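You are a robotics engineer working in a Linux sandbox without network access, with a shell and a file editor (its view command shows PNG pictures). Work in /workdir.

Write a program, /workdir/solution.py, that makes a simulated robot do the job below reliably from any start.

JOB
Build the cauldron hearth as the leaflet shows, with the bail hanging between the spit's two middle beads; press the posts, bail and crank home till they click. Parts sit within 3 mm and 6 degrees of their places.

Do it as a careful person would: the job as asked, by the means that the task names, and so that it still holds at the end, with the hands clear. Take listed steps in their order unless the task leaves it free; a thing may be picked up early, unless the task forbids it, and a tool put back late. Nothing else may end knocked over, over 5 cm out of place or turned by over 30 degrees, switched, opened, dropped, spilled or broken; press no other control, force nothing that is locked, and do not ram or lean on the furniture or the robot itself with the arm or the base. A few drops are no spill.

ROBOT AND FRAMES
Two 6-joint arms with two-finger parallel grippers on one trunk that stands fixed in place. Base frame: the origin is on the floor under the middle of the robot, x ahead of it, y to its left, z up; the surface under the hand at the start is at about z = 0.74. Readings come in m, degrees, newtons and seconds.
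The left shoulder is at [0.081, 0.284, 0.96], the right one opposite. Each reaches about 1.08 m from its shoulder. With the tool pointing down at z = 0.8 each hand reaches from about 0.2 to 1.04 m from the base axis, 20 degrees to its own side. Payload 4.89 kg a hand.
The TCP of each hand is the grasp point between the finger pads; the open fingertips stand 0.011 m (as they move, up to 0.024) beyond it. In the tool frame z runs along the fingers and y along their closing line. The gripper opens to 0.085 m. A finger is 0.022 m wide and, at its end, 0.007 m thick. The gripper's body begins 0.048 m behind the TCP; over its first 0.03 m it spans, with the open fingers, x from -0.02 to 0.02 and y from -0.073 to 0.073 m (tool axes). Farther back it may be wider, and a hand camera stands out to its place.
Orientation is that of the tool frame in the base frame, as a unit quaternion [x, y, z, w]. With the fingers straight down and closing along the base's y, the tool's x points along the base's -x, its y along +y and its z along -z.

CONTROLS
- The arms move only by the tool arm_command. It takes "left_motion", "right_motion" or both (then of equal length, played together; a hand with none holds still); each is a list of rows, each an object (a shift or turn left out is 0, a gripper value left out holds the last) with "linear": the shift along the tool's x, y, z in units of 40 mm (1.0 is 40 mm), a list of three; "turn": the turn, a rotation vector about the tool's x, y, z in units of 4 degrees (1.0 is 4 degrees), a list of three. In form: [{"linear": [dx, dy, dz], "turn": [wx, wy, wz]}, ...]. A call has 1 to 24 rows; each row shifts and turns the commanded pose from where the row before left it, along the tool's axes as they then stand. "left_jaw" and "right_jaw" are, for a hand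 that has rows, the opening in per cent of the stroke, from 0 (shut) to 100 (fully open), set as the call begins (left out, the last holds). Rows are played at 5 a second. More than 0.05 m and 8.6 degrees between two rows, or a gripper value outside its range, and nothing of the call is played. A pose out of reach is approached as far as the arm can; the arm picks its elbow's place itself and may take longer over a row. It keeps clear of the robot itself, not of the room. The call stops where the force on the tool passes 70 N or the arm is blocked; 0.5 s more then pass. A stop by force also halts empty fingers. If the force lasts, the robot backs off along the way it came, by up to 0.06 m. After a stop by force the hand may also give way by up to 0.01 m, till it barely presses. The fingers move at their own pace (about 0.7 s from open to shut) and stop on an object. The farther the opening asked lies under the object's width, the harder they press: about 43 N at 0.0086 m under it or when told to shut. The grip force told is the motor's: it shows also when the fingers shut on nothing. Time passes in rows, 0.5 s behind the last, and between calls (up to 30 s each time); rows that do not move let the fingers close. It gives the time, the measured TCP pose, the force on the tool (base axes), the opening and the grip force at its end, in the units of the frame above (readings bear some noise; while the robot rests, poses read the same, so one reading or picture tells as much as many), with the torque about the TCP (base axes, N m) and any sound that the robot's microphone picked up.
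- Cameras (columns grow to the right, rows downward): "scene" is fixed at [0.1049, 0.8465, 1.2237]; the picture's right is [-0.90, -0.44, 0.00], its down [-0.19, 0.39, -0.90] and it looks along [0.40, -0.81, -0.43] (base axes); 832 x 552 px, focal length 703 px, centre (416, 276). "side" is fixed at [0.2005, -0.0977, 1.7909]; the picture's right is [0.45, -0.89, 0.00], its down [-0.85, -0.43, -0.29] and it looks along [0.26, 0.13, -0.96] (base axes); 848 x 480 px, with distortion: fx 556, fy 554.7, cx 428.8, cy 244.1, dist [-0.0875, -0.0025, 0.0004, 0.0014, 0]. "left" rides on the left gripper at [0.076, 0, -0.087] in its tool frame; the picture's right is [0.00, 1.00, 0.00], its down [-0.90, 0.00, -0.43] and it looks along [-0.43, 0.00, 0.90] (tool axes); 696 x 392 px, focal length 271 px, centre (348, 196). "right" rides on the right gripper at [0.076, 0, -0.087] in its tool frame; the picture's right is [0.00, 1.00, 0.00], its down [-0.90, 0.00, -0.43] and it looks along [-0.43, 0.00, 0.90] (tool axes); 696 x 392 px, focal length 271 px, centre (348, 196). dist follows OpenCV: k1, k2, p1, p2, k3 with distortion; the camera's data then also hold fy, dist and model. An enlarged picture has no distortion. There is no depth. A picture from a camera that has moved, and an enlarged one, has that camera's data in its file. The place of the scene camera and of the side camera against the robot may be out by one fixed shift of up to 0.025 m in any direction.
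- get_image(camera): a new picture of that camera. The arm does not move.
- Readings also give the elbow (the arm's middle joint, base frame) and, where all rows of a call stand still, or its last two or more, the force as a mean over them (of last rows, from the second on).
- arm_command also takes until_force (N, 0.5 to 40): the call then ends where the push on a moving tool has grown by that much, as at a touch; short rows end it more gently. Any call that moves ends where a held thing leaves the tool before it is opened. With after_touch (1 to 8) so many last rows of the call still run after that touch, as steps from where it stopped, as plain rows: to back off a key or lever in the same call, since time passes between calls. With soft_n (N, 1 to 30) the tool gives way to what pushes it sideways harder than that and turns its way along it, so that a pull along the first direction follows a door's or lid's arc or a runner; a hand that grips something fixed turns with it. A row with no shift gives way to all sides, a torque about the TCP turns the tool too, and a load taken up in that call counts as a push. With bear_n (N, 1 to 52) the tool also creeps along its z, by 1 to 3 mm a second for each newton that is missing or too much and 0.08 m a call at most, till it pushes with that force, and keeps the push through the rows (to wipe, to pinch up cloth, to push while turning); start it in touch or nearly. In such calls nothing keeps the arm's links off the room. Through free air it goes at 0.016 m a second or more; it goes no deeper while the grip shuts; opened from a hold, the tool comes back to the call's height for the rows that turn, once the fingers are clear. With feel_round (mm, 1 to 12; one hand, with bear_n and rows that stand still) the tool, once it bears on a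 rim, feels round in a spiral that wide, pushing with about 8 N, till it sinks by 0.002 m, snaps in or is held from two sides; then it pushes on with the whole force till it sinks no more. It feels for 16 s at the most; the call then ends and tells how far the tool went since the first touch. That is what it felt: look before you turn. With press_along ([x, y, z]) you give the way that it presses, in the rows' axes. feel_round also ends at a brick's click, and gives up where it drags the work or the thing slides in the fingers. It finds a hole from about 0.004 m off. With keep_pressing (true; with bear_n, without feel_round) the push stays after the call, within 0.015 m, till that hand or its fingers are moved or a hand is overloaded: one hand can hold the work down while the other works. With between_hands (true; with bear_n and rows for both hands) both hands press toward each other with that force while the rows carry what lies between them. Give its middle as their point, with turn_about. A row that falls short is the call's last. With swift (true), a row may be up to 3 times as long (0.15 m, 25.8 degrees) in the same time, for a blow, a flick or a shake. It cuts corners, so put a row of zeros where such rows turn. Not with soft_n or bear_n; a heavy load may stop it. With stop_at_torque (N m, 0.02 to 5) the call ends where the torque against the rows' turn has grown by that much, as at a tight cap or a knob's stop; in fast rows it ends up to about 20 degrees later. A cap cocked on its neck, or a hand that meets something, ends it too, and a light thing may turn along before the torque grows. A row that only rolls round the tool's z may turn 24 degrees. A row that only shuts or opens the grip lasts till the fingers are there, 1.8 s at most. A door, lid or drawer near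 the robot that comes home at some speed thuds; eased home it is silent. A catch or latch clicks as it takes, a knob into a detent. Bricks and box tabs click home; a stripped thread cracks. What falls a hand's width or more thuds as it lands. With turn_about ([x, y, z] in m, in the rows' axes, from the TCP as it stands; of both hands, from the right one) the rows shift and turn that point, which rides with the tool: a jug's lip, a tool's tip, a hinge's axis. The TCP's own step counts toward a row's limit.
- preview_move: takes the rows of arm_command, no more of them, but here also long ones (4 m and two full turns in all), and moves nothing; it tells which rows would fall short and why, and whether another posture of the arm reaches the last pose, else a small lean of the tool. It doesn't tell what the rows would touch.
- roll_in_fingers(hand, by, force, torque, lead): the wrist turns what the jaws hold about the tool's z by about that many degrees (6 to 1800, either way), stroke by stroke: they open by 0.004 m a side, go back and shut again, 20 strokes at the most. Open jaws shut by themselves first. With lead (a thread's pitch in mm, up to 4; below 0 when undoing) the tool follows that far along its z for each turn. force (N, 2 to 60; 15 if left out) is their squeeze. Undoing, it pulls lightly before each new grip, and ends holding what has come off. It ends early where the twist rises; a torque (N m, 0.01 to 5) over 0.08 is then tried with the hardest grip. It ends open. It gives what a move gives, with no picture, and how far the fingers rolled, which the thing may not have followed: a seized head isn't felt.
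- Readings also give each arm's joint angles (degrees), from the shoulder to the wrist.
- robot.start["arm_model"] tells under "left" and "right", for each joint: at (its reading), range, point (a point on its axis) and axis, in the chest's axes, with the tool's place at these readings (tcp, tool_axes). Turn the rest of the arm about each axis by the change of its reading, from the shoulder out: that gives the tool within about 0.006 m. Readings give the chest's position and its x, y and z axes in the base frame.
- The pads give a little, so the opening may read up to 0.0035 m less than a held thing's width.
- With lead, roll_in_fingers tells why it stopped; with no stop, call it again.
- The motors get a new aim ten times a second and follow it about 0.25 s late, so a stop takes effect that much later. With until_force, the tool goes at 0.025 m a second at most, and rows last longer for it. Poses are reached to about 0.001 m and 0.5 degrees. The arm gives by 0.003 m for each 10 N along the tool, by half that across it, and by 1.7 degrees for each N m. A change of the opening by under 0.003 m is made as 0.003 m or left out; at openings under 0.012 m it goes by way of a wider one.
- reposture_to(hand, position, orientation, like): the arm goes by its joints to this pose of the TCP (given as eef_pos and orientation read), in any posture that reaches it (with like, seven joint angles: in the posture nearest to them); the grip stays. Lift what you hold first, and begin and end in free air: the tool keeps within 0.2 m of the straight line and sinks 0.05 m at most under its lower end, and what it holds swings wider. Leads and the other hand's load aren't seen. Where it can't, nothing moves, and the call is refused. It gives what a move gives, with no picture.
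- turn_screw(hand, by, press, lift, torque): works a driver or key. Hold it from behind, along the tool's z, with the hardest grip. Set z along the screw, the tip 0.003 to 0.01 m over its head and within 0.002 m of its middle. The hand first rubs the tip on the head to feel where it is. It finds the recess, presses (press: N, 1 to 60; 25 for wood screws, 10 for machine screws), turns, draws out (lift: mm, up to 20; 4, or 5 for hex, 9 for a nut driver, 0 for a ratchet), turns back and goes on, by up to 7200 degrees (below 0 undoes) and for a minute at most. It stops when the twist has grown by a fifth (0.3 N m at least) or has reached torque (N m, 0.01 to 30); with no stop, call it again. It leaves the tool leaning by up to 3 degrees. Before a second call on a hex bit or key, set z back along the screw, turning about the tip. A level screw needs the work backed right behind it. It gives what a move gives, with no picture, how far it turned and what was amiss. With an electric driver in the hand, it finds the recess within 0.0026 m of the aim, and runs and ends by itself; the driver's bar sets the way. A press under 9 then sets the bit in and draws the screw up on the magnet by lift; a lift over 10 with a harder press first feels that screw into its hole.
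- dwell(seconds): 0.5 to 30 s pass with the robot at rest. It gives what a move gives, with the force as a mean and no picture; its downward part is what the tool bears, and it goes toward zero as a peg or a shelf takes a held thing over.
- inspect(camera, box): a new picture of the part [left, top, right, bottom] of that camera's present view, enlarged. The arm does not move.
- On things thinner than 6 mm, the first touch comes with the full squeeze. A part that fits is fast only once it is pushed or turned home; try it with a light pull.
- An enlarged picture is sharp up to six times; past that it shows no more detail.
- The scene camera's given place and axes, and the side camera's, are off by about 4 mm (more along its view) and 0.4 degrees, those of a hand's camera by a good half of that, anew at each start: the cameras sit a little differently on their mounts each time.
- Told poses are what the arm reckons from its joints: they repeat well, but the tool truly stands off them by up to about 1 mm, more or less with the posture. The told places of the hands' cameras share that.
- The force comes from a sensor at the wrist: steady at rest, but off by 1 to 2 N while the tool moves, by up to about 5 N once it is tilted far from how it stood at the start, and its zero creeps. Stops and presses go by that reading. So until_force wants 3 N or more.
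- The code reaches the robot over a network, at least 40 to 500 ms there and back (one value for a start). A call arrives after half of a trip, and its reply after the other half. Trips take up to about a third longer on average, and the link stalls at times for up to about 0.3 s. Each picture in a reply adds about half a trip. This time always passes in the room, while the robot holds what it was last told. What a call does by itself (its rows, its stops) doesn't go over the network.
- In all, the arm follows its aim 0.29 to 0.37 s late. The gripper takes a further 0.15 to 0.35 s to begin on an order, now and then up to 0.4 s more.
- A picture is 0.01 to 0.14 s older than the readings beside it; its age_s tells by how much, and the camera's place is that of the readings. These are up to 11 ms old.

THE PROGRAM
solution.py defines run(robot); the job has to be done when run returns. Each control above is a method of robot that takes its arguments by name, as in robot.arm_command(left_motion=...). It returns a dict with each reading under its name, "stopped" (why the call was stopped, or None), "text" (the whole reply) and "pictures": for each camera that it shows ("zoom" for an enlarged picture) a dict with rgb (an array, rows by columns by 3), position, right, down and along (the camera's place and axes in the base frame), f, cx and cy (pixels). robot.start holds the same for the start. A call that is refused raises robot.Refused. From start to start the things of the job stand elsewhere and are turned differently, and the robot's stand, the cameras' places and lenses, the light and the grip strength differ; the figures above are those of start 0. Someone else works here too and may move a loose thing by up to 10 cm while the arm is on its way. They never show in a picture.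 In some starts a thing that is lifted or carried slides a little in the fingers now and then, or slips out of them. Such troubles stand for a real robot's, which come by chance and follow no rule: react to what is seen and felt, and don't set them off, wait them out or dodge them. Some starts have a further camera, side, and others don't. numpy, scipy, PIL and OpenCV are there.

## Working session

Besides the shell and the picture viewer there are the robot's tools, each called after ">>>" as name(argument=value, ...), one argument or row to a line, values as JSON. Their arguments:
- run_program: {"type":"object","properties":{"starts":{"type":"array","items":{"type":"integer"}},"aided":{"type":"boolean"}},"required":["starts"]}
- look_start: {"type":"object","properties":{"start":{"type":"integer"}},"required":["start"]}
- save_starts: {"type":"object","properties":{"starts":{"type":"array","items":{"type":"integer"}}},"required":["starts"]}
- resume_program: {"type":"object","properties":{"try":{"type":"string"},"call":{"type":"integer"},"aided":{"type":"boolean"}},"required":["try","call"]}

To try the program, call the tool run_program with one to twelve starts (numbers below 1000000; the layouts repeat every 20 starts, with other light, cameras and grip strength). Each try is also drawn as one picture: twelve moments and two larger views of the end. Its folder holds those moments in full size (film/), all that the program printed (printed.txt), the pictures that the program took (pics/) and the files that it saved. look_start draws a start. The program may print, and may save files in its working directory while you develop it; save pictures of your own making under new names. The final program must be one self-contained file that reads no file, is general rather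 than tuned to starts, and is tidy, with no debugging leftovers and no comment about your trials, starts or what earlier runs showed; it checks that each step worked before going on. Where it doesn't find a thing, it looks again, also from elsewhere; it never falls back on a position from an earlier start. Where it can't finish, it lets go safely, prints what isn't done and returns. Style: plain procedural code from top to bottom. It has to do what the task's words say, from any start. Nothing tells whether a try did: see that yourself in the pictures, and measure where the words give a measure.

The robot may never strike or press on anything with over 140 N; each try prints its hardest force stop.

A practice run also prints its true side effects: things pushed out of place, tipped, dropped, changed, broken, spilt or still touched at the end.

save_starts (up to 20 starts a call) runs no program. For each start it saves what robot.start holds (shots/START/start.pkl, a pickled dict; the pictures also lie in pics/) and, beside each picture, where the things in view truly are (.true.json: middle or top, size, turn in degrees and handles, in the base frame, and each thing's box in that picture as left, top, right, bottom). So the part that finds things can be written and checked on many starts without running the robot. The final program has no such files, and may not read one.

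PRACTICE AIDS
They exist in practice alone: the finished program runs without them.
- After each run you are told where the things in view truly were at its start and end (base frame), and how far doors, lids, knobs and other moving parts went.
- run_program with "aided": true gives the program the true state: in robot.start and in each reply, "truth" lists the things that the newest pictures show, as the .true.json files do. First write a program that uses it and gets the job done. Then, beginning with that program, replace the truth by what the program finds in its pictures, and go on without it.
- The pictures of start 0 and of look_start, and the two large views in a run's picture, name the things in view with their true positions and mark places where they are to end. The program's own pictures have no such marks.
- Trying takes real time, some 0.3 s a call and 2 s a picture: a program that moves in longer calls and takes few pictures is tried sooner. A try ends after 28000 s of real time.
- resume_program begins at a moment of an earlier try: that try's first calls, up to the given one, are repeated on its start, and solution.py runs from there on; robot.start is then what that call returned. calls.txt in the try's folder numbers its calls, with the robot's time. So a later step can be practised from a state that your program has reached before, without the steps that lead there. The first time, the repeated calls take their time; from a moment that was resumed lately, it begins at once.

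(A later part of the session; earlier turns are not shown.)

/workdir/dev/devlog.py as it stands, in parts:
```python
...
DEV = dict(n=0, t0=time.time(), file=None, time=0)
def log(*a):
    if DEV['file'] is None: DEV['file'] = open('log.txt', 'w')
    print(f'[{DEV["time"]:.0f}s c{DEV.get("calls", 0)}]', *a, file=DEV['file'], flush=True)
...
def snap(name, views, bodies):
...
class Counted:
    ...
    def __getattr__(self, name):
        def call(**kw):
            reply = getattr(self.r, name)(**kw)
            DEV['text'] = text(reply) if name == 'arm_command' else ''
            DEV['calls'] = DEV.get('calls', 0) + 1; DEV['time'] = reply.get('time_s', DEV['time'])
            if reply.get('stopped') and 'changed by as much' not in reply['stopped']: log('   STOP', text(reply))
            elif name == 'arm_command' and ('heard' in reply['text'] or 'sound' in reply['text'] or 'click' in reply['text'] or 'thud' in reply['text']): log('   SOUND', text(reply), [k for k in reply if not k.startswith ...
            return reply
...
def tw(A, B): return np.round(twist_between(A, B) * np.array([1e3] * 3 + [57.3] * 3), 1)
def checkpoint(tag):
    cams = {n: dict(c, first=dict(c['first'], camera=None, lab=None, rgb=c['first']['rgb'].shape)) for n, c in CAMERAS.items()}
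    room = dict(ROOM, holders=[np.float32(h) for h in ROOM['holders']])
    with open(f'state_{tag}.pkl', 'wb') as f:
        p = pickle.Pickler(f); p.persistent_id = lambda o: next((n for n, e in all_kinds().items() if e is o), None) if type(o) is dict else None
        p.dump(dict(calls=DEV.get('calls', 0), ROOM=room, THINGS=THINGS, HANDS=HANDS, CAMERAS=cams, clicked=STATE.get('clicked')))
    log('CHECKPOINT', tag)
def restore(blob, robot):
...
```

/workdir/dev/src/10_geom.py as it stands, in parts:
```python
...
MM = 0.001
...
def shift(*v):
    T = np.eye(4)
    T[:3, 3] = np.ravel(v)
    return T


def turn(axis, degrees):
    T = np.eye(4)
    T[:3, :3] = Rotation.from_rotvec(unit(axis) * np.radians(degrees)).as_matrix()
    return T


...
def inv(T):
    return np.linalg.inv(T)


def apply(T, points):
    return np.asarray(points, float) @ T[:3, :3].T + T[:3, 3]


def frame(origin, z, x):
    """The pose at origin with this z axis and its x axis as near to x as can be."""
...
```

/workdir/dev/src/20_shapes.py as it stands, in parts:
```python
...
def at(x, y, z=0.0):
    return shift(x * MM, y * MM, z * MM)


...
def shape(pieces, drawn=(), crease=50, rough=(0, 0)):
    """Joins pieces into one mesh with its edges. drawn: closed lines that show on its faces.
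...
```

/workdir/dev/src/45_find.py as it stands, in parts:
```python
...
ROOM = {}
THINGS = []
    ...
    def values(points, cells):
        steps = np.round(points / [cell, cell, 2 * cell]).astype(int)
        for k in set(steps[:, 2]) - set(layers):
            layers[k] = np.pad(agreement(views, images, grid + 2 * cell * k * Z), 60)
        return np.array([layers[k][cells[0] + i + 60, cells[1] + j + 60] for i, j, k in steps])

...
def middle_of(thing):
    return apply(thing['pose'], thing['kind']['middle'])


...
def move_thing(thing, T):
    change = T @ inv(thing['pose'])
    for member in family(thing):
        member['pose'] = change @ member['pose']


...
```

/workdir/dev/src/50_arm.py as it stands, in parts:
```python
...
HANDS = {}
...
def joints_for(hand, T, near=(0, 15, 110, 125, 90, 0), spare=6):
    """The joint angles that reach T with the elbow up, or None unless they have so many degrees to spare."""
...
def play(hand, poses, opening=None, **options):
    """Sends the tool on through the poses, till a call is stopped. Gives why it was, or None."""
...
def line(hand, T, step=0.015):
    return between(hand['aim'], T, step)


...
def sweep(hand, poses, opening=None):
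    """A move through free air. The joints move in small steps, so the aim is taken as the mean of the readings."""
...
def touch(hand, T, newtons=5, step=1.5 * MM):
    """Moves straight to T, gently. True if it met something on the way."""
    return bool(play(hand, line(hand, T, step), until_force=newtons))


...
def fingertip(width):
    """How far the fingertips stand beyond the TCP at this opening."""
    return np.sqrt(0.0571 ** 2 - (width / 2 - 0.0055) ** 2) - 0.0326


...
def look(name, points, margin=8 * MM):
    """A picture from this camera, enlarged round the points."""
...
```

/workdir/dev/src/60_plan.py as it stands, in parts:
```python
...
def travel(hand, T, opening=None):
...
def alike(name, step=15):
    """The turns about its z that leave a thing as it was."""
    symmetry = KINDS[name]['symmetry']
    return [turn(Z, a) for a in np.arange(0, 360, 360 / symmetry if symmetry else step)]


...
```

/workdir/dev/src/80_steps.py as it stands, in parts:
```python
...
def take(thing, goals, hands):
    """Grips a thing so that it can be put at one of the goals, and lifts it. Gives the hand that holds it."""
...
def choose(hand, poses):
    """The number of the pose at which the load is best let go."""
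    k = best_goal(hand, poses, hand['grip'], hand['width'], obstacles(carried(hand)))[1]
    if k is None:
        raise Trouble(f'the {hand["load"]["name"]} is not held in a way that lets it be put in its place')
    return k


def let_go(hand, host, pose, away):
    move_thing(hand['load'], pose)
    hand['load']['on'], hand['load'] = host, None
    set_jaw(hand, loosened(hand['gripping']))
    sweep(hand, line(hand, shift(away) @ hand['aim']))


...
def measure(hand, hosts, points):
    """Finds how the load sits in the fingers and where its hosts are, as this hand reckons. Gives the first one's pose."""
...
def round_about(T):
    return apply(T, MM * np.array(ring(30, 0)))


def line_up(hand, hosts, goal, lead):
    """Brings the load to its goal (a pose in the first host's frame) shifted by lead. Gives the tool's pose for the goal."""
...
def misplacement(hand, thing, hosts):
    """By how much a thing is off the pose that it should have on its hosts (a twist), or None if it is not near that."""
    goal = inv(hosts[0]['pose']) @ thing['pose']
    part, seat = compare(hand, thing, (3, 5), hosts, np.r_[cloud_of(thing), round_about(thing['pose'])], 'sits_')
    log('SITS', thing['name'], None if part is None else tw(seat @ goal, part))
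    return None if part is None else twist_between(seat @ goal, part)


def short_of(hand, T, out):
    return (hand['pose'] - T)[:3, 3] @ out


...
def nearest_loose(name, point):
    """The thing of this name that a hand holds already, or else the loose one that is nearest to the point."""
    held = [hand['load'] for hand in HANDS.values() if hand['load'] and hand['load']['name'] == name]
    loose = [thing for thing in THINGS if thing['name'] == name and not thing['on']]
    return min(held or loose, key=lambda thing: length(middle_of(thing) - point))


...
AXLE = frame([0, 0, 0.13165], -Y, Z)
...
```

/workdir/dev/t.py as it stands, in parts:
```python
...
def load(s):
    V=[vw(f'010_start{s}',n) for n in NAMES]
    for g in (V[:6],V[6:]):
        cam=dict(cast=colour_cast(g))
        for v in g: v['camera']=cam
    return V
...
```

```bash
cd /workdir && python3 - <<'E'
import cv2,glob,numpy as np,pickle
ims=[]
for f in [sorted(glob.glob('runs/016_start2/*measure_biggear.pkl'))[-1],sorted(glob.glob('runs/016_start2/*sits_biggear.pkl'))[0],sorted(glob.glob('runs/016_start3/*sits_biggear.pkl'))[0]]:
    d=pickle.load(open(f,'rb')); r=[]
    for v in d['views']:
        im=(255*(v['rgb'][...,::-1]/255.)**0.7).astype(np.uint8); r.append(cv2.resize(im,None,fx=392/im.shape[0],fy=392/im.shape[0],interpolation=cv2.INTER_AREA))
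    ims.append(np.hstack(r))
cv2.imwrite('/tmp/a.png',np.vstack(ims))
E
for s in 3 7; do grep "slide \|slid\|rel " runs/016_start$s/log.txt | head -5 | cut -c1-130; done
```

```text
[491s c275] slide 2 [ -0.1 -29.8  -0.2   0.2   0.1  -0. ] [-0.17 -0.21  0.  ]
[493s c276] slide 4 [  0.2 -27.7  -0.3   0.3   0.1  -0.1] [-0.17 -0.37  0.44]
[493s c278] rel [ 0.1  4.2 -0.1  0.1 -0.4  0.3]
[495s c279] slide 7 [  0.2 -24.9   0.4   0.3   0.1  -0.1] [ 0.18 -0.44 -0.14]
[497s c280] slid [  0.3 -22.7   0.3   0.2   0.2   0. ] stopped in row 5 (right hand): touch
[723s c313] slide 2 [  0.7 -30.1   0.5   0.3   0.2  -0. ] [ 0.12 -0.35 -0.37]
[725s c314] slide 4 [  0.7 -28.2   0.2   0.3   0.2  -0. ] [-0.34 -0.09 -0.21]
[725s c316] rel [-0.3  4.7  0.6  0.6  0.8 -0.2]
[729s c317] slide 7 [  1.2 -25.2  -0.   -0.1   0.   -0. ] [-0.71 -0.78 -0.61]
[731s c318] slid [  1.  -24.8   0.2  -0.3   0.   -0. ] stopped in row 3 (right hand): touch
```

View /tmp/a.png

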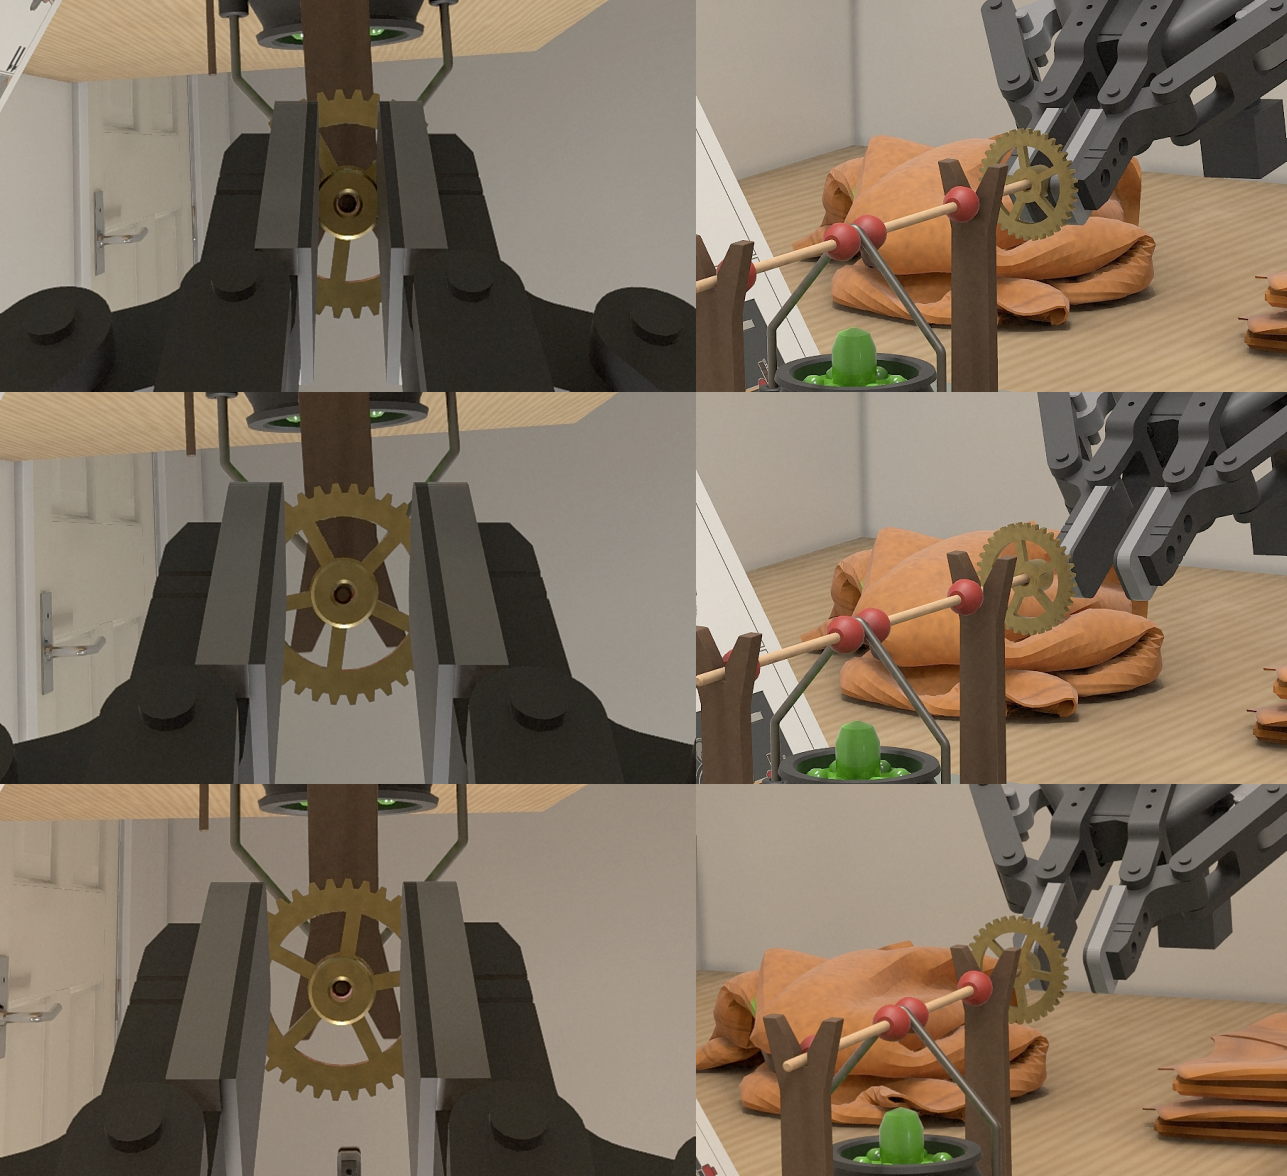

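```bash
cd /workdir/dev && cat > e9.py <<'E'
def run(robot):
    DEV['raw'] = True
    restore(BLOB, Counted(robot))
    try:
        B = ROOM['base']
        spit = [t for t in THINGS if t['name'] == 'spit'][0]
        thing = nearest_loose('big gear', middle_of(spit)); seat = 76
        goals = [at(0, 0, seat) @ spin for spin in alike('spit')]
        hand = take(thing, [spit['pose'] @ goal for goal in goals], list(HANDS.values()))
        goal, out = goals[choose(hand, [spit['pose'] @ goal for goal in goals])], spit['pose'][:3, 2]
        mouth = (108 - seat) * MM
        T = line_up(hand, [spit], goal, (mouth + 2 * MM) * out)
        G = T @ hand['grip']; grip = hand['grip']
        def pose(deep, dx=0, dz=0, spin=0, rx=0, rz=0):
            P = shift((mouth - deep * MM) * out + dx * MM * X + dz * MM * Z) @ G @ turn(Z, spin)
            c = apply(P, [0, 0, 0.004])
            return shift(c) @ turn(X, rx) @ turn(Z, rz) @ shift(-c) @ P @ inv(grip)
        def report(tag):
            sweep(hand, [hand['aim']]); f = hand['force'] - rest
            seen = measure(hand, [spit], round_about(spit['pose'] @ goal))
            log('REL', tag, tw(seen @ at(0, 0, 108) @ goal @ at(0, 0, -seat), hand['pose'] @ hand['grip']), f, 'hand depth', round((mouth - short_of(hand, T, out)) / MM, 1))
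            hand['grip'] = grip
        sweep(hand, [hand['aim']]); rest = hand['force']
        for d in (4, 6, 7, 8, 9):
            sweep(hand, line(hand, pose(d), MM)); report(d)
        for kw in (dict(dx=0.6), dict(dx=-0.6), dict(dz=0.6), dict(dz=-0.6), dict(spin=10), dict(spin=-10), dict(rx=2), dict(rx=-2), dict(rz=2), dict(rz=-2)):
            sweep(hand, line(hand, pose(7, **kw), MM))
            sweep(hand, line(hand, pose(10, **kw), MM)); report(kw)
        let_go(hand, spit, spit['pose'] @ goal, 0.04 * out)
        checkpoint('biggear')
        def pinch_pose(end):
            centre = apply(spit['pose'], [0, 0, (57.8 + end) / 2 * MM]) + (2.4 * MM + fingertip((end - 57.8) * MM)) * Z
            return frame(centre, -Z, -np.cross(spit['pose'][:3, 2], Z) * side)
        side = 1 if joints_for(hand, frame(middle_of(spit), -Z, -np.cross(spit['pose'][:3, 2], Z))) is not None else -1
        P = pinch_pose(112)
        travel(hand, at(0, 0, 35) @ P, 0.064)
        touch(hand, P, 4)
        for end in (112, 110, 109, 108, 107, 106, 104, 101, 98):
            play(hand, [pinch_pose(end)] * 3, (end - 57.8) * MM)
            log('PINCH', end, round(hand['width'] / MM + 57.8, 1), hand['force'], DEV['text'], DEV['grip'])
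        snap('pinch', [look(hand['name'], round_about(spit['pose'] @ goal)), look('scene', round_about(spit['pose'] @ goal))], [])
    except Exception:
        log(traceback.format_exc()); print(traceback.format_exc()[-200:])
E
python3 - <<'E'
s=open('/workdir/dev/devlog.py').read()
s=s.replace("            DEV['calls'] =","            DEV['grip'] = (reply.get('left_gripper_force'), reply.get('right_gripper_force'))\n            DEV['calls'] =",1)
open('/workdir/dev/devlog.py','w').write(s)
E
./mkr 016_start3 spit e9.py
```

```text
1761 ../solution.py
[443s c245] CHECKPOINT spit
agent 132689 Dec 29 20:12 
```

>>> resume_program(
  try="016_start3",
  call=245,
)

```text
start 3: the program ran to its end; ended at 579 s after 103 calls; force stops 0; side effects: none; picture: runs/017_start3/film.png
truly, at the start (base frame, m): hearth base middle [0.603, -0.16, 0.757], turned -90.0 degrees; fire light middle [0.534, 0.107, 0.762], turned -158.0 degrees; hearth stone middle [0.492, 0.169, 0.753], turned 143.0 degrees; hearth stone middle [0.624, -0.022, 0.753], turned 162.0 degrees; hearth stone middle [0.385, 0.179, 0.747], turned -172.0 degrees; hearth stone middle [0.731, 0.203, 0.752], turned -100.0 degrees; hearth stone middle [0.425, 0.055, 0.753], turned -29.0 degrees; small pumpkin middle [0.599, 0.164, 0.758], turned -170.0 degrees; small pumpkin middle [0.671, 0.205, 0.757], turned -119.0 degrees; toy broom middle [0.68, 0.065, 0.792], turned -90.0 degrees; headstone middle [0.68, 0.13, 0.771], turned -90.0 degrees; lugged cauldron middle [0.562, -0.322, 0.769], turned 90.0 degrees; potion plug middle [0.424, -0.249, 0.77], turned 179.0 degrees; beaded spit middle [0.468, -0.171, 0.762], turned 180.0 degrees; big spit gear middle [0.548, -0.522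, 0.75], turned 94.0 degrees; little spit gear middle [0.435, -0.501, 0.751], turned 173.0 degrees
truly, at the end (base frame, m): hearth base middle [0.604, -0.16, 0.757], turned -90.0 degrees; fire light middle [0.534, 0.107, 0.762], turned -158.0 degrees; hearth stone middle [0.492, 0.169, 0.753], turned 143.0 degrees; hearth stone middle [0.624, -0.022, 0.753], turned 162.0 degrees; hearth stone middle [0.385, 0.179, 0.747], turned -172.0 degrees; hearth stone middle [0.731, 0.204, 0.752], turned -101.0 degrees; hearth stone middle [0.425, 0.055, 0.753], turned -29.0 degrees; small pumpkin middle [0.599, 0.164, 0.758], turned -170.0 degrees; small pumpkin middle [0.671, 0.205, 0.757], turned -117.0 degrees; toy broom middle [0.68, 0.065, 0.792], turned -90.0 degrees; headstone middle [0.651, -0.233, 0.777], turned -90.0 degrees; lugged cauldron middle [0.604, -0.159, 0.828], turned 0.0 degrees; potion plug middle [0.604, -0.159, 0.84], turned 91.0 degrees; beaded spit middle [0.603, -0.171, 0.894], turned 175.0 degrees; big spit gear middle [0.603, -0.265, 0.894], turned 176.0 degrees; little spit gear middle [0.436, -0.501, 0.751], turned 173.0 degrees
)
    ~~~~~~^^^^^^^^^^^^^^^^^^^^^^^^^^^^^^^
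  File "solution.py", line 1007, in travel
    raise Trouble(f'the {hand["name"]} hand has no free way')
<run_path>.Trouble: the right hand has no free way
```

```bash
cd /workdir; grep "REL\|PINCH\|CHECK\|Error\|Trouble\|SOUND\|STOP" runs/017_start3/log.txt | cut -c1-150
```

```text
[500s c280] REL 4 [ 0.1  4.   0.3 -0.5 -0.1  0. ] [ 0.49 -0.31 -0.33] hand depth 4.4
[504s c284] REL 6 [ 0.1  5.8  0.2 -0.5 -0.4  0.1] [ 0.18 -0.55 -0.24] hand depth 6.4
[508s c288] REL 7 [ 0.   6.2 -0.  -0.2 -0.4 -0.4] [ 0.36 -0.66 -0.19] hand depth 7.3
[511s c292] REL 8 [ 0.   6.2 -0.  -0.2 -0.2 -0.5] [ 0.34 -0.69 -0.21] hand depth 7.3
[515s c296] REL 9 [ 0.2  7.5  0.2 -0.5 -0.6 -0.1] [ 0.38 -0.88 -0.24] hand depth 8.7
[521s c301] REL {'dx': 0.6} [ 0.3  7.2  0.1 -0.6  0.1 -0.6] [ 0.17 -0.93  0.21] hand depth 10.0
[527s c306] REL {'dx': -0.6} [ 0.3  7.3  0.1 -0.3 -0.3  0.1] [ 0.42 -0.99 -0.61] hand depth 10.1
[533s c311] REL {'dz': 0.6} [ 0.4  7.2  0.1 -0.3  0.9 -0.2] [ 0.35 -0.37 -0.26] hand depth 9.9
[539s c316] REL {'dz': -0.6} [ 0.3  7.3  0.2 -0.4  0.6 -0.1] [-0.05 -0.37  0.67] hand depth 9.1
[545s c321] REL {'spin': 10} [-2.7 13.6  1.4 -0.3 -9.9 -1.9] [ 0.64 -1.07  1.02] hand depth 9.3
[551s c326] REL {'spin': -10} [-2.4 13.2  0.9 -0.2 10.8 -1.8] [ 0.24 -0.02 -0.12] hand depth 9.4
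[557s c331] REL {'rx': 2} [-2.4 13.3  1.   2.   0.5 -1.8] [ 0.36 -0.27 -0.24] hand depth 8.8
[563s c336] REL {'rx': -2} [-2.5 14.3  1.5 -2.3  1.5  0.1] [ 0.36 -0.13 -0.52] hand depth 9.5
[569s c341] REL {'rz': 2} [-2.7 14.1  1.  -0.   0.6  1. ] [ 1.33 -0.63 -0.07] hand depth 9.8
[575s c346] REL {'rz': -2} [-2.4 13.7  1.4 -0.9  0.7 -2.1] [ 0.34 -0.65 -0.12] hand depth 10.0
[579s c348] CHECKPOINT biggear
    raise Trouble(f'the {hand["name"]} hand has no free way')
<run_path>.Trouble: the right hand has no free way
```

```bash
cd /workdir/dev && cat > e10.py <<'E'
def run(robot):
    DEV['raw'] = True
    restore(BLOB, Counted(robot))
    try:
        B = ROOM['base']
        spit = [t for t in THINGS if t['name'] == 'spit'][0]
        gear = [t for t in THINGS if t['name'] == 'big gear'][0]
        hand = HANDS['right']
        move_thing(spit, B['pose'] @ AXLE); gear['pose'] = spit['pose'] @ at(0, 0, 101)
        sweep(hand, line(hand, at(0, -20, 70) @ hand['aim']))
        def pinch_pose(end):
            centre = apply(spit['pose'], [0, 0, (57.8 + end) / 2 * MM]) + (2.4 * MM + fingertip((end - 57.8) * MM)) * Z
            return frame(centre, -Z, -np.cross(spit['pose'][:3, 2], Z) * side)
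        side = 1 if joints_for(hand, frame(middle_of(spit), -Z, -np.cross(spit['pose'][:3, 2], Z))) is not None else -1
        P = pinch_pose(112)
        travel(hand, at(0, 0, 45) @ P, 0.064)
        misplacement(hand, gear, [spit])
        P = pinch_pose(112)
        touch(hand, P, 4)
        for end in (112, 109, 106, 103, 100, 97, 94):
            play(hand, [pinch_pose(max(end, hand['width'] / MM + 57.8 - 3))] * 4, (end - 57.8) * MM)
            log('PINCH', end, round(hand['width'] / MM + 57.8, 1), hand['force'], DEV['text'], DEV['grip'])
            if end in (109, 94): snap('pinch', [look(hand['name'], round_about(spit['pose'] @ at(0, 0, 85))), look('scene', round_about(spit['pose'] @ at(0, 0, 85)))], [])
    except Exception:
        log(traceback.format_exc()); print(traceback.format_exc()[-200:])
E
./mkr 017_start3 biggear e10.py; tail -2 ../runs/017_start3/calls.txt | cut -c1-80; head -3 ../runs/017_start3/calls.txt | cut -c1-80
```

```text
1743 ../solution.py
[579s c348] CHECKPOINT biggear
agent 131594 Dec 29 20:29 
347 577.0 s arm_command
348 578.8 s arm_command
1 0.3 s inspect
2 0.5 s inspect
3 4.0 s arm_command
```

```bash
cd /workdir; ls dev dev/src runs; cat dev/e10.py; wc -l dev/src/*.py
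```

```text
dev:
devlog.py
e1.py
e10.py
e2.py
e3.py
e4.py
e5.py
e6.py
e7.py
e8.py
e9.py
kin.py
lib0.py
mk
mkr
mont.py
old
src
st.py
t.py
t0.py
t1.py
t2.py
t3.py
t4.py
t5.py
t6.py
t7.py
t8.py
t9.py
util.py

dev/src:
10_geom.py
20_shapes.py
30_parts.py
40_fit.py
45_find.py
50_arm.py
60_plan.py
70_survey.py
80_steps.py

runs:
002_start0
003_start0
004_start0
005_start0
006_start0
006_start1
006_start2
007_start1
008_start0
009_start0
010_start0
010_start1
010_start2
010_start3
010_start4
010_start5
010_start6
010_start7
010_start8
010_start9
011_start0
011_start3
011_start5
012_start1
013_start2
013_start5
013_start6
014_start2
014_start3
014_start7
014_start9
015_start3
016_start2
016_start3
016_start7
016_start9
017_start3
def run(robot):
    DEV['raw'] = True
    restore(BLOB, Counted(robot))
    try:
        B = ROOM['base']
        spit = [t for t in THINGS if t['name'] == 'spit'][0]
        gear = [t for t in THINGS if t['name'] == 'big gear'][0]
        hand = HANDS['right']
        move_thing(spit, B['pose'] @ AXLE); gear['pose'] = spit['pose'] @ at(0, 0, 101)
        sweep(hand, line(hand, at(0, -20, 70) @ hand['aim']))
        def pinch_pose(end):
            centre = apply(spit['pose'], [0, 0, (57.8 + end) / 2 * MM]) + (2.4 * MM + fingertip((end - 57.8) * MM)) * Z
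            return frame(centre, -Z, -np.cross(spit['pose'][:3, 2], Z) * side)
        side = 1 if joints_for(hand, frame(middle_of(spit), -Z, -np.cross(spit['pose'][:3, 2], Z))) is not None else -1
        P = pinch_pose(112)
        travel(hand, at(0, 0, 45) @ P, 0.064)
        misplacement(hand, gear, [spit])
        P = pinch_pose(112)
        touch(hand, P, 4)
        for end in (112, 109, 106, 103, 100, 97, 94):
            play(hand, [pinch_pose(max(end, hand['width'] / MM + 57.8 - 3))] * 4, (end - 57.8) * MM)
            log('PINCH', end, round(hand['width'] / MM + 57.8, 1), hand['force'], DEV['text'], DEV['grip'])
            if end in (109, 94): snap('pinch', [look(hand['name'], round_about(spit['pose'] @ at(0, 0, 85))), look('scene', round_about(spit['pose'] @ at(0, 0, 85)))], [])
    except Exception:
        log(traceback.format_exc()); print(traceback.format_exc()[-200:])
   71 dev/src/10_geom.py
  109 dev/src/20_shapes.py
  100 dev/src/30_parts.py
  184 dev/src/40_fit.py
  260 dev/src/45_find.py
  190 dev/src/50_arm.py
  206 dev/src/60_plan.py
  165 dev/src/70_survey.py
  372 dev/src/80_steps.py
 1657 total
```

```bash
cd /workdir; cat dev/src/80_steps.py
```

```text
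# ---------------------------------------------------------------- taking a thing and putting it down

def two_views(hand, thing):
    """Close pictures of a thing from where the hand is and from a little aside."""
    boxes, around = hand_boxes(hand['width'], 0), obstacles()
    views = [look(hand['name'], cloud_of(thing), 0.012)]
    for up, aside in ((15, 45), (15, -45), (50, 45), (50, -45), (60, 0)):
        T = at(0, 0, up) @ hand['pose'] @ at(0, aside)
        if joints_for(hand, T) is not None and all(min(clearance(P, boxes, around)) > 0.01 for P in line(hand, T)):
            sweep(hand, line(hand, T, 0.03))
            return views + [look(hand['name'], cloud_of(thing), 0.012)]
    return views


def free_places(thing, up):
    """Poses in which a thing stands with this direction up where the mat has most room."""
    grid = apply(ROOM['mat']['pose'], plan_grid((-0.21, -0.31), (0.04, 0.32), 0.02).reshape(-1, 3))
    taken = np.r_[obstacles(family(thing)).data, cloud_of(ROOM['base'])]
    room = np.minimum(cKDTree(taken[:, :2]).query(grid[:, :2])[0] - thing['kind']['radius'], 0.07)
    merit = room - 0.06 * np.linalg.norm((grid - middle_of(thing))[:, :2], axis=1)
    rest, places = resting(thing['kind'].get('bare', thing['kind']), up), []
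    for _ in range(3):
        spot = grid[merit.argmax()]
        places += [shift(spot) @ turn(Z, a) @ rest for a in range(0, 360, 30)]
        merit[np.linalg.norm(grid - spot, axis=1) < 0.1] -= 0.1
    return places


def plan_for(thing, goals, hands):
    """A grip that reaches one of the goals or, failing that, one that puts the thing down in a handier way."""
    plan = plan_grip(thing, goals, hands)
    for up in thing['kind']['rests']:
        plan = plan or plan_grip(thing, free_places(thing, up), [hand for hand in HANDS.values() if not hand['load']])
    if plan is None:
        raise Trouble(f'there is no grip for the {thing["name"]}')
    return plan


def approach(thing, plan):
    """Brings the open hand to where it can go straight in to this grip."""
    T = plan['pose']
    tips = apply(T, [0, 0, fingertip(plan['width'])])
    height = max(0.045, cloud_of(*family(thing))[:, 2].max() - tips[2] + 0.025)
    park(other(plan['hand']))
    travel(plan['hand'], shift(way_out(T) * height) @ T, loosened(plan['width'] + 4 * MM))


def grip(thing, plan):
    """Goes in to a grip, shuts the fingers and lifts. False if the fingers do not come round the thing."""
    hand, T, above = plan['hand'], plan['pose'], plan['hand']['aim']
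    log('grip', thing['name'], hand['name'], 'cost', round(plan['cost'], 2), 'tilt', round(angle(T[:3, 2], -Z)), T[:3, 3])
    near = shift(8 * MM * way_out(T)) @ T
    if not touch(hand, near, 8, 5 * MM):
        sweep(hand, [near])
        if not touch(hand, T, 8, 3 * MM):
            set_jaw(hand, 0)
            log('closed', hand['width'], hand['force'], twist_between(T, hand['pose'])[:3] / MM)
            if abs(hand['width'] - plan['width']) < min(2 * MM, 0.4 * plan['width']):
                hand.update(load=thing, grip=inv(plan['tool']), gripping=hand['width'], origin=(thing['kind'], thing['pose']))
                thing['kind'] = thing['kind'].get('bare', thing['kind'])
                carry(hand, line(hand, at(0, 0, 35) @ hand['aim'], 0.008))
                return True
            set_jaw(hand, loosened(plan['width'] + 4 * MM))
    log('MISSED', thing['name'])
    sweep(hand, line(hand, above))
    return False


def take(thing, goals, hands):
    """Grips a thing so that it can be put at one of the goals, and lifts it. Gives the hand that holds it."""
    misses = 0
    for _ in range(6):
        for hand in hands:
            if hand['load'] is thing:
                return hand
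        plan = plan_for(thing, goals, hands)
        hand = plan['hand']
        approach(thing, plan)
        if not refit(thing, screen(two_views(hand, thing), thing)):
            raise Trouble(f'the {thing["name"]} is not where it was')
        plan = plan_grip(thing, plan['goals'], [hand])
        if plan is not None:
            approach(thing, plan)
            if not grip(thing, plan):
                misses += 1
            elif plan['goals'] is not goals:
                put_down(hand, plan['goals'])
        if misses > 1:
            break
    raise Trouble(f'the {thing["name"]} cannot be gripped')


def carry(hand, poses):
    sweep(hand, poses)
    check_load(hand)


def check_load(hand):
    move_thing(hand['load'], hand['pose'] @ hand['grip'])
    if hand['width'] < 0.5 * hand['gripping']:
        raise Trouble(f'the {hand["load"]["name"]} has slipped out')


def choose(hand, poses):
    """The number of the pose at which the load is best let go."""
    k = best_goal(hand, poses, hand['grip'], hand['width'], obstacles(carried(hand)))[1]
    if k is None:
        raise Trouble(f'the {hand["load"]["name"]} is not held in a way that lets it be put in its place')
    return k


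def let_go(hand, host, pose, away):
    move_thing(hand['load'], pose)
    hand['load']['on'], hand['load'] = host, None
    set_jaw(hand, loosened(hand['gripping']))
    sweep(hand, line(hand, shift(away) @ hand['aim']))


def put_down(hand, places):
    place = places[choose(hand, places)]
    T = place @ inv(hand['grip'])
    travel(hand, at(0, 0, 15) @ T)
    touch(hand, at(0, 0, -2) @ T, 4)
    let_go(hand, None, laid(hand['load']['kind'], place), 0.04 * way_out(T))


# ---------------------------------------------------------------- bringing a thing to its place

def compare(hand, thing, slack, hosts, points, tag):
    """Fits a thing and its hosts to pictures of the points from the hand and from the scene camera.

    Gives the thing's pose, or None if it is not there, and the first host's.
    """
    views = screen([look(hand['name'], points), look('scene', points)], thing, *hosts)
    form, host = joined(hosts), hosts[0]

    def trial(part_pose, host_pose, reach, handicap=0.02):
        part = body(thing['kind']['form'], part_pose, *slack)
        seat, pair = body(form, host_pose, [2, 2, 0.8], [0.4, 0.4, 3]), [views[0], dict(views[1])]
        fit(pair, [part, seat], reach * MM, [(pair[1:], 1.5, 0.02)])
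        return part['score'] + seat['score'] - handicap, part, seat, pair

    trials = [trial(thing['pose'], host['pose'], 4, 0)]
    _, part, seat, pair = trials[0]
    if min(part['score'], seat['score']) < 0.6:
        trials.append(trial(thing['pose'], host['pose'], 10))
    trials += [trial(part['pose'], host['pose'] @ twin, 4) for twin in host['kind']['twins'] if host['kind']['symmetry']]
    trials += [trial(part['pose'] @ twin, seat['pose'], 3) for twin in thing['kind']['twins'] if thing['kind']['symmetry']]
    _, part, seat, pair = max(trials, key=lambda result: result[0])
    snap(tag + thing['name'], pair, [part, seat])
    log(tag, thing['name'], np.round(part['scores'], 2), np.round(seat['scores'], 2), 'part', tw(thing['pose'], part['pose']), 'host', tw(host['pose'], seat['pose']))
    if max(seat['scores'], default=0) < 0.5:
        raise Trouble(f'the {host["name"]} is not where it was')
    move_thing(host, nudged(host['pose'], twist_between(host['pose'], seat['pose']) * [1, 1, 0, 0, 0, 1]))
    return part['pose'] if max(part['scores'], default=0) > 0.48 else None, seat['pose']


def measure(hand, hosts, points):
    """Finds how the load sits in the fingers and where its hosts are, as this hand reckons. Gives the first one's pose."""
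    check_load(hand)
    thing = hand['load']
    pads = hand['pose'] @ shift(0, 0, fingertip(hand['width']) - 6 * MM)
    part, seat = compare(hand, thing, ([2, 0.4, 2], [2, 6, 3], pads), hosts, np.r_[cloud_of(thing), points], 'measure_')
    if part is None:
        raise Trouble(f'the {thing["name"]} is not to be made out in the fingers')
    hand['grip'] = inv(hand['pose']) @ part
    return seat


def round_about(T):
    return apply(T, MM * np.array(ring(30, 0)))


def line_up(hand, hosts, goal, lead):
    """Brings the load to its goal (a pose in the first host's frame) shifted by lead. Gives the tool's pose for the goal."""
    travel(hand, shift(lead + 0.012 * unit(lead)) @ hosts[0]['pose'] @ goal @ inv(hand['grip']))
    for k in range(4):
        T = measure(hand, hosts, round_about(hosts[0]['pose'] @ goal)) @ goal @ inv(hand['grip'])
        error = length(twist_between(hand['aim'], shift(lead) @ T)[:3])
        settle(hand, shift(lead) @ T)
        if k > 0 and error < 1.2 * MM:
            break
    return T


def misplacement(hand, thing, hosts):
    """By how much a thing is off the pose that it should have on its hosts (a twist), or None if it is not near that."""
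    goal = inv(hosts[0]['pose']) @ thing['pose']
    part, seat = compare(hand, thing, (3, 5), hosts, np.r_[cloud_of(thing), round_about(thing['pose'])], 'sits_')
    log('SITS', thing['name'], None if part is None else tw(seat @ goal, part))
    return None if part is None else twist_between(seat @ goal, part)


def short_of(hand, T, out):
    return (hand['pose'] - T)[:3, 3] @ out


def press_down(hand, thing, newtons):
    """Presses on the top of a thing with the shut fingers."""
    top = apply(thing['pose'], [0, 0, thing['kind']['cloud'][:, 2].max()]) + fingertip(0) * Z
    poses = [frame(top, -Z, side * thing['pose'][:3, 0]) for side in (1, -1)]
    k = best_of(hand, [(T, 0.045 * Z) for T in poses], hand_boxes(0, 0), obstacles(family(thing)))[1]
    if k is not None:
        travel(hand, at(0, 0, 45) @ poses[k], 0)
        touch(hand, at(0, 0, -8) @ poses[k])
        bear(hand, newtons)
        log('pressed', newtons, tw(poses[k], hand['pose']), hand['force'])
        sweep(hand, line(hand, at(0, 0, 45) @ poses[k]))


def work_in(hand, T, depth, degrees):
    """Leans the load off the rim of its seat, slides its low corner against the seat's wall and rights it there."""
    foot = T @ hand['grip'] @ shift(0, 0, hand['load']['kind']['cloud'][:, 2].min() + depth)
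    way = (foot @ turn(Z, degrees))[:3, 0]

    def leaning(offset, lean, rise=0.0):
        tilt = shift(foot[:3, 3]) @ turn(np.cross(Z, way), lean) @ shift(-foot[:3, 3])
        return shift(way * offset * MM + rise * MM * Z) @ tilt @ shift(depth * Z) @ T

    sweep(hand, line(hand, at(0, 0, 2) @ hand['aim']) + [leaning(-1.3, 4, 2.5)])
    touch(hand, leaning(-1.3, 4, -3), 4, MM)
    log('  leaned', tw(T, hand['pose']))
    path = [leaning(x, 4) for x in np.linspace(-1.3, 2.2, 10)] + [leaning(x, a) for x, a in np.linspace((2.2, 4), (0, 0), 9)]
    bear(hand, 5, [shift((hand['aim'] - path[0])[2, 3] * Z) @ P for P in path])


def insert(hand, host, goal, depth, click):
    """Lowers the load into its seat, which is so deep, and pushes till it clicks or is down. False if it doesn't go in."""
    for degrees in (45, 225, 135, 315):
        T = line_up(hand, [host], goal, (depth + 3 * MM) * Z)
        STATE['clicked'] = False
        touch(hand, at(0, 0, -3) @ T)
        log('in', tw(T, hand['pose']), hand['force'])
        check_load(hand)
        if short_of(hand, T, Z) > depth - 2.5 * MM and host is ROOM['base']:
            work_in(hand, T, depth, degrees)
            log('worked', tw(T, hand['pose']), hand['force'], DEV['text'])
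        if short_of(hand, T, Z) < depth - 2.5 * MM or STATE['clicked']:
            for newtons in (10, 15, 20):
                if not (STATE['clicked'] if click else short_of(hand, T, Z) < MM):
                    bear(hand, newtons)
                    log('bear', newtons, tw(T, hand['pose']), hand['force'], DEV['text'])
            return True
        carry(hand, line(hand, at(0, 0, 8) @ hand['aim']))
    return False


def nearest_loose(name, point):
    """The thing of this name that a hand holds already, or else the loose one that is nearest to the point."""
    held = [hand['load'] for hand in HANDS.values() if hand['load'] and hand['load']['name'] == name]
    loose = [thing for thing in THINGS if thing['name'] == name and not thing['on']]
    return min(held or loose, key=lambda thing: length(middle_of(thing) - point))


def fit_in(name, host, goal, depth, click=False):
    """Puts a part down into its seat on the host, so many mm deep, and sees that it sits there."""
    thing = nearest_loose(name, (host['pose'] @ goal)[:3, 3])
    goals = [goal @ spin for spin in alike(name)]
    hand = take(thing, [host['pose'] @ goal for goal in goals], list(HANDS.values()))
    goal = goals[choose(hand, [host['pose'] @ goal for goal in goals])]
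    if not insert(hand, host, goal, depth * MM, click):
        raise Trouble(f'the {name} does not go in')
    let_go(hand, host, host['pose'] @ goal, 0.045 * Z)
    for force in (30, 50, 50, None):
        error = misplacement(hand, thing, [host])
        if error is not None and length(error[:3]) < 1.8 * MM and (STATE['clicked'] or not click or force is None):
            return
        if force and (error is not None or name == 'plug'):
            press_down(hand, thing, force)
    thing['on'] = None
    raise Trouble(f'the {name} does not sit in its place')


# ---------------------------------------------------------------- the spit

AXLE = frame([0, 0, 0.13165], -Y, Z)


def threading(hand, cauldron, pose):
    """The spit's pose in the cauldron's frame once it is through the bail, if the cauldron is at this pose. Or None."""
    boxes, around = hand_boxes(hand['width'], 0), obstacles(carried(hand) + family(cauldron))
    load, ways = apply(hand['grip'], KINDS['spit']['cloud']), []
    for side in (1, -1):
        goal = frame([0, 0, 0.0735], side * Y, Z)
        tools = [pose @ goal @ at(0, 0, z) @ inv(hand['grip']) for z in range(0, 106, 15)]
        if min(min(clearance(T, boxes, around, load)) for T in tools) > 5 * MM:
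            joints = [joints_for(hand, T) for T in tools]
            if all(j is not None for j in joints):
                ways.append((abs(joints[0][5] - hand['joints'][5]), side, goal))
    return min(ways)[2] if ways else None


def hang(spit, cauldron, bail, stand):
    """Puts the spit through the bail, lifts the cauldron with it and lays it in the forks."""
    base, hosts = stand[0], [cauldron] + beside(family(cauldron), cauldron)
    hand = take(spit, [base['pose'] @ AXLE], list(HANDS.values()))
    if threading(hand, cauldron, cauldron['pose']) is None:
        places = [P for P in free_places(cauldron, Z) if threading(hand, cauldron, P) is not None]
        if not places:
            raise Trouble('there is no room to put the spit through the bail')
        put_down(take(cauldron, places, [other(hand)]), places)
        park(other(hand))
    goal = threading(hand, cauldron, cauldron['pose'])
    if goal is None:
        raise Trouble('the cauldron does not stand handy for the spit')
    travel(hand, at(0, 0, 35) @ cauldron['pose'] @ goal @ inv(hand['grip']))
    T = measure(hand, hosts, cloud_of(cauldron)) @ goal
    travel(hand, T @ at(0, 0, 100) @ inv(hand['grip']))
    carry(hand, line(hand, T @ inv(hand['grip']), 0.008))
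    T = measure(hand, hosts, cloud_of(cauldron)) @ goal @ inv(hand['grip'])
    settle(hand, T)
    log('force', hand['force'])
    carry(hand, line(hand, at(0, 0, 15.6) @ T, 0.002))
    cauldron['on'] = spit
    carry(hand, line(hand, at(0, 0, 40) @ T, 0.003))
    log('force', hand['force'])
    measure(hand, hosts, cloud_of(cauldron))
    T = line_up(hand, stand, AXLE, 0.016 * Z)
    touch(hand, at(0, 0, 0.5) @ T, 3, MM)
    log('down', tw(T, hand['pose']), DEV['text'])
    let_go(hand, base, base['pose'] @ AXLE, 0.045 * Z)
    misplacement(hand, spit, stand)
    misplacement(hand, cauldron, [spit])
    misplacement(hand, bail, [spit])


def slide_on(name, spit, seat):
    thing = nearest_loose(name, middle_of(spit))
    goals = [at(0, 0, seat) @ spin for spin in alike('spit')]
    hand = take(thing, [spit['pose'] @ goal for goal in goals], list(HANDS.values()))
    goal, out = goals[choose(hand, [spit['pose'] @ goal for goal in goals])], spit['pose'][:3, 2]
    mouth = (108 - seat) * MM
    T = line_up(hand, [spit], goal, (mouth + 2 * MM) * out)
    sweep(hand, [hand['aim']])
    rest = hand['force']
    for deep in (2, 4, 7):
        sweep(hand, line(hand, shift((mouth - deep * MM) * out) @ T, MM))
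        log('slide', deep, tw(T, hand['pose']), hand['force'] - rest)
        if deep == 4:
            grip = hand['grip']
            seen = measure(hand, [spit], round_about(spit['pose'] @ goal))
            log('rel', tw(seen @ at(0, 0, 108) @ goal @ at(0, 0, -seat), hand['pose'] @ hand['grip']))
            hand['grip'] = grip
    STATE['clicked'] = False
    touch(hand, shift((1.5 if thing['name'] == 'crank' else 0.3) * MM * out) @ T, 3, MM)
    log('slid', tw(T, hand['pose']), DEV['text'])
    let_go(hand, spit, spit['pose'] @ goal, 0.04 * (Z if thing['name'] == 'crank' else out))
    misplacement(hand, thing, [spit])
    return hand, thing


def pinch(hand, spit, crank):
    """Presses the crank home between the fingers, with the outer bead as the backing."""
    centre = apply(spit['pose'], [0, 0, 0.0855]) + (2.3 * MM + fingertip(0.054)) * Z
    poses = [frame(centre, -Z, side * np.cross(spit['pose'][:3, 2], Z)) for side in (1, -1)]
    T = poses[best_of(hand, [(T, 0.04 * Z) for T in poses], hand_boxes(0.066, 0), obstacles([spit, crank]))[1]]
    travel(hand, at(0, 0, 35) @ T, 0.066)
    misplacement(hand, crank, [spit])
    sweep(hand, line(hand, at(0, 0, 10) @ T))
    touch(hand, T, 4)
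    misplacement(hand, crank, [spit])
    STATE['clicked'] = False
    for opening in (0.058, 0.055, 0.051, 0):
        if not STATE['clicked']:
            set_jaw(hand, opening)
            log('pinch', opening, hand['width'], hand['force'], DEV['text'])
    misplacement(hand, crank, [spit])
    set_jaw(hand, 0.066)
    sweep(hand, line(hand, at(0, 0, 40) @ T))
    misplacement(hand, crank, [spit])
```

>>> resume_program(
  try="017_start3",
  call=348,
)

```text
start 3: the program ran to its end; ended at 581 s after 1 calls; force stops 0; side effects: none; picture: runs/018_start3/film.png
truly, at the start (base frame, m): hearth base middle [0.603, -0.16, 0.757], turned -90.0 degrees; fire light middle [0.534, 0.107, 0.762], turned -158.0 degrees; hearth stone middle [0.492, 0.169, 0.753], turned 143.0 degrees; hearth stone middle [0.624, -0.022, 0.753], turned 162.0 degrees; hearth stone middle [0.385, 0.179, 0.747], turned -172.0 degrees; hearth stone middle [0.731, 0.203, 0.752], turned -100.0 degrees; hearth stone middle [0.425, 0.055, 0.753], turned -29.0 degrees; small pumpkin middle [0.599, 0.164, 0.758], turned -170.0 degrees; small pumpkin middle [0.671, 0.205, 0.757], turned -119.0 degrees; toy broom middle [0.68, 0.065, 0.792], turned -90.0 degrees; headstone middle [0.68, 0.13, 0.771], turned -90.0 degrees; lugged cauldron middle [0.562, -0.322, 0.769], turned 90.0 degrees; potion plug middle [0.424, -0.249, 0.77], turned 179.0 degrees; beaded spit middle [0.468, -0.171, 0.762], turned 180.0 degrees; big spit gear middle [0.548, -0.522, 0.75], turned 94.0 degrees; little spit gear middle [0.435, -0.501, 0.751], turned 173.0 degrees
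truly, at the end (base frame, m): hearth base middle [0.604, -0.16, 0.757], turned -90.0 degrees; fire light middle [0.534, 0.107, 0.762], turned -158.0 degrees; hearth stone middle [0.492, 0.169, 0.753], turned 143.0 degrees; hearth stone middle [0.624, -0.022, 0.753], turned 162.0 degrees; hearth stone middle [0.385, 0.179, 0.747], turned -172.0 degrees; hearth stone middle [0.731, 0.204, 0.752], turned -101.0 degrees; hearth stone middle [0.425, 0.055, 0.753], turned -29.0 degrees; small pumpkin middle [0.599, 0.164, 0.758], turned -170.0 degrees; small pumpkin middle [0.671, 0.205, 0.757], turned -117.0 degrees; toy broom middle [0.68, 0.065, 0.792], turned -90.0 degrees; headstone middle [0.651, -0.233, 0.777], turned -90.0 degrees; lugged cauldron middle [0.604, -0.159, 0.828], turned 0.0 degrees; potion plug middle [0.604, -0.159, 0.84], turned 91.0 degrees; beaded spit middle [0.603, -0.171, 0.894], turned 175.0 degrees; big spit gear middle [0.603, -0.265, 0.894], turned 176.0 degrees; little spit gear middle [0.436, -0.501, 0.751], turned 173.0 degrees
)
    ~~~~~~^^^^^^^^^^^^^^^^^^^^^^^^^^^^^^^
  File "solution.py", line 1007, in travel
    raise Trouble(f'the {hand["name"]} hand has no free way')
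<run_path>.Trouble: the right hand has no free way
```

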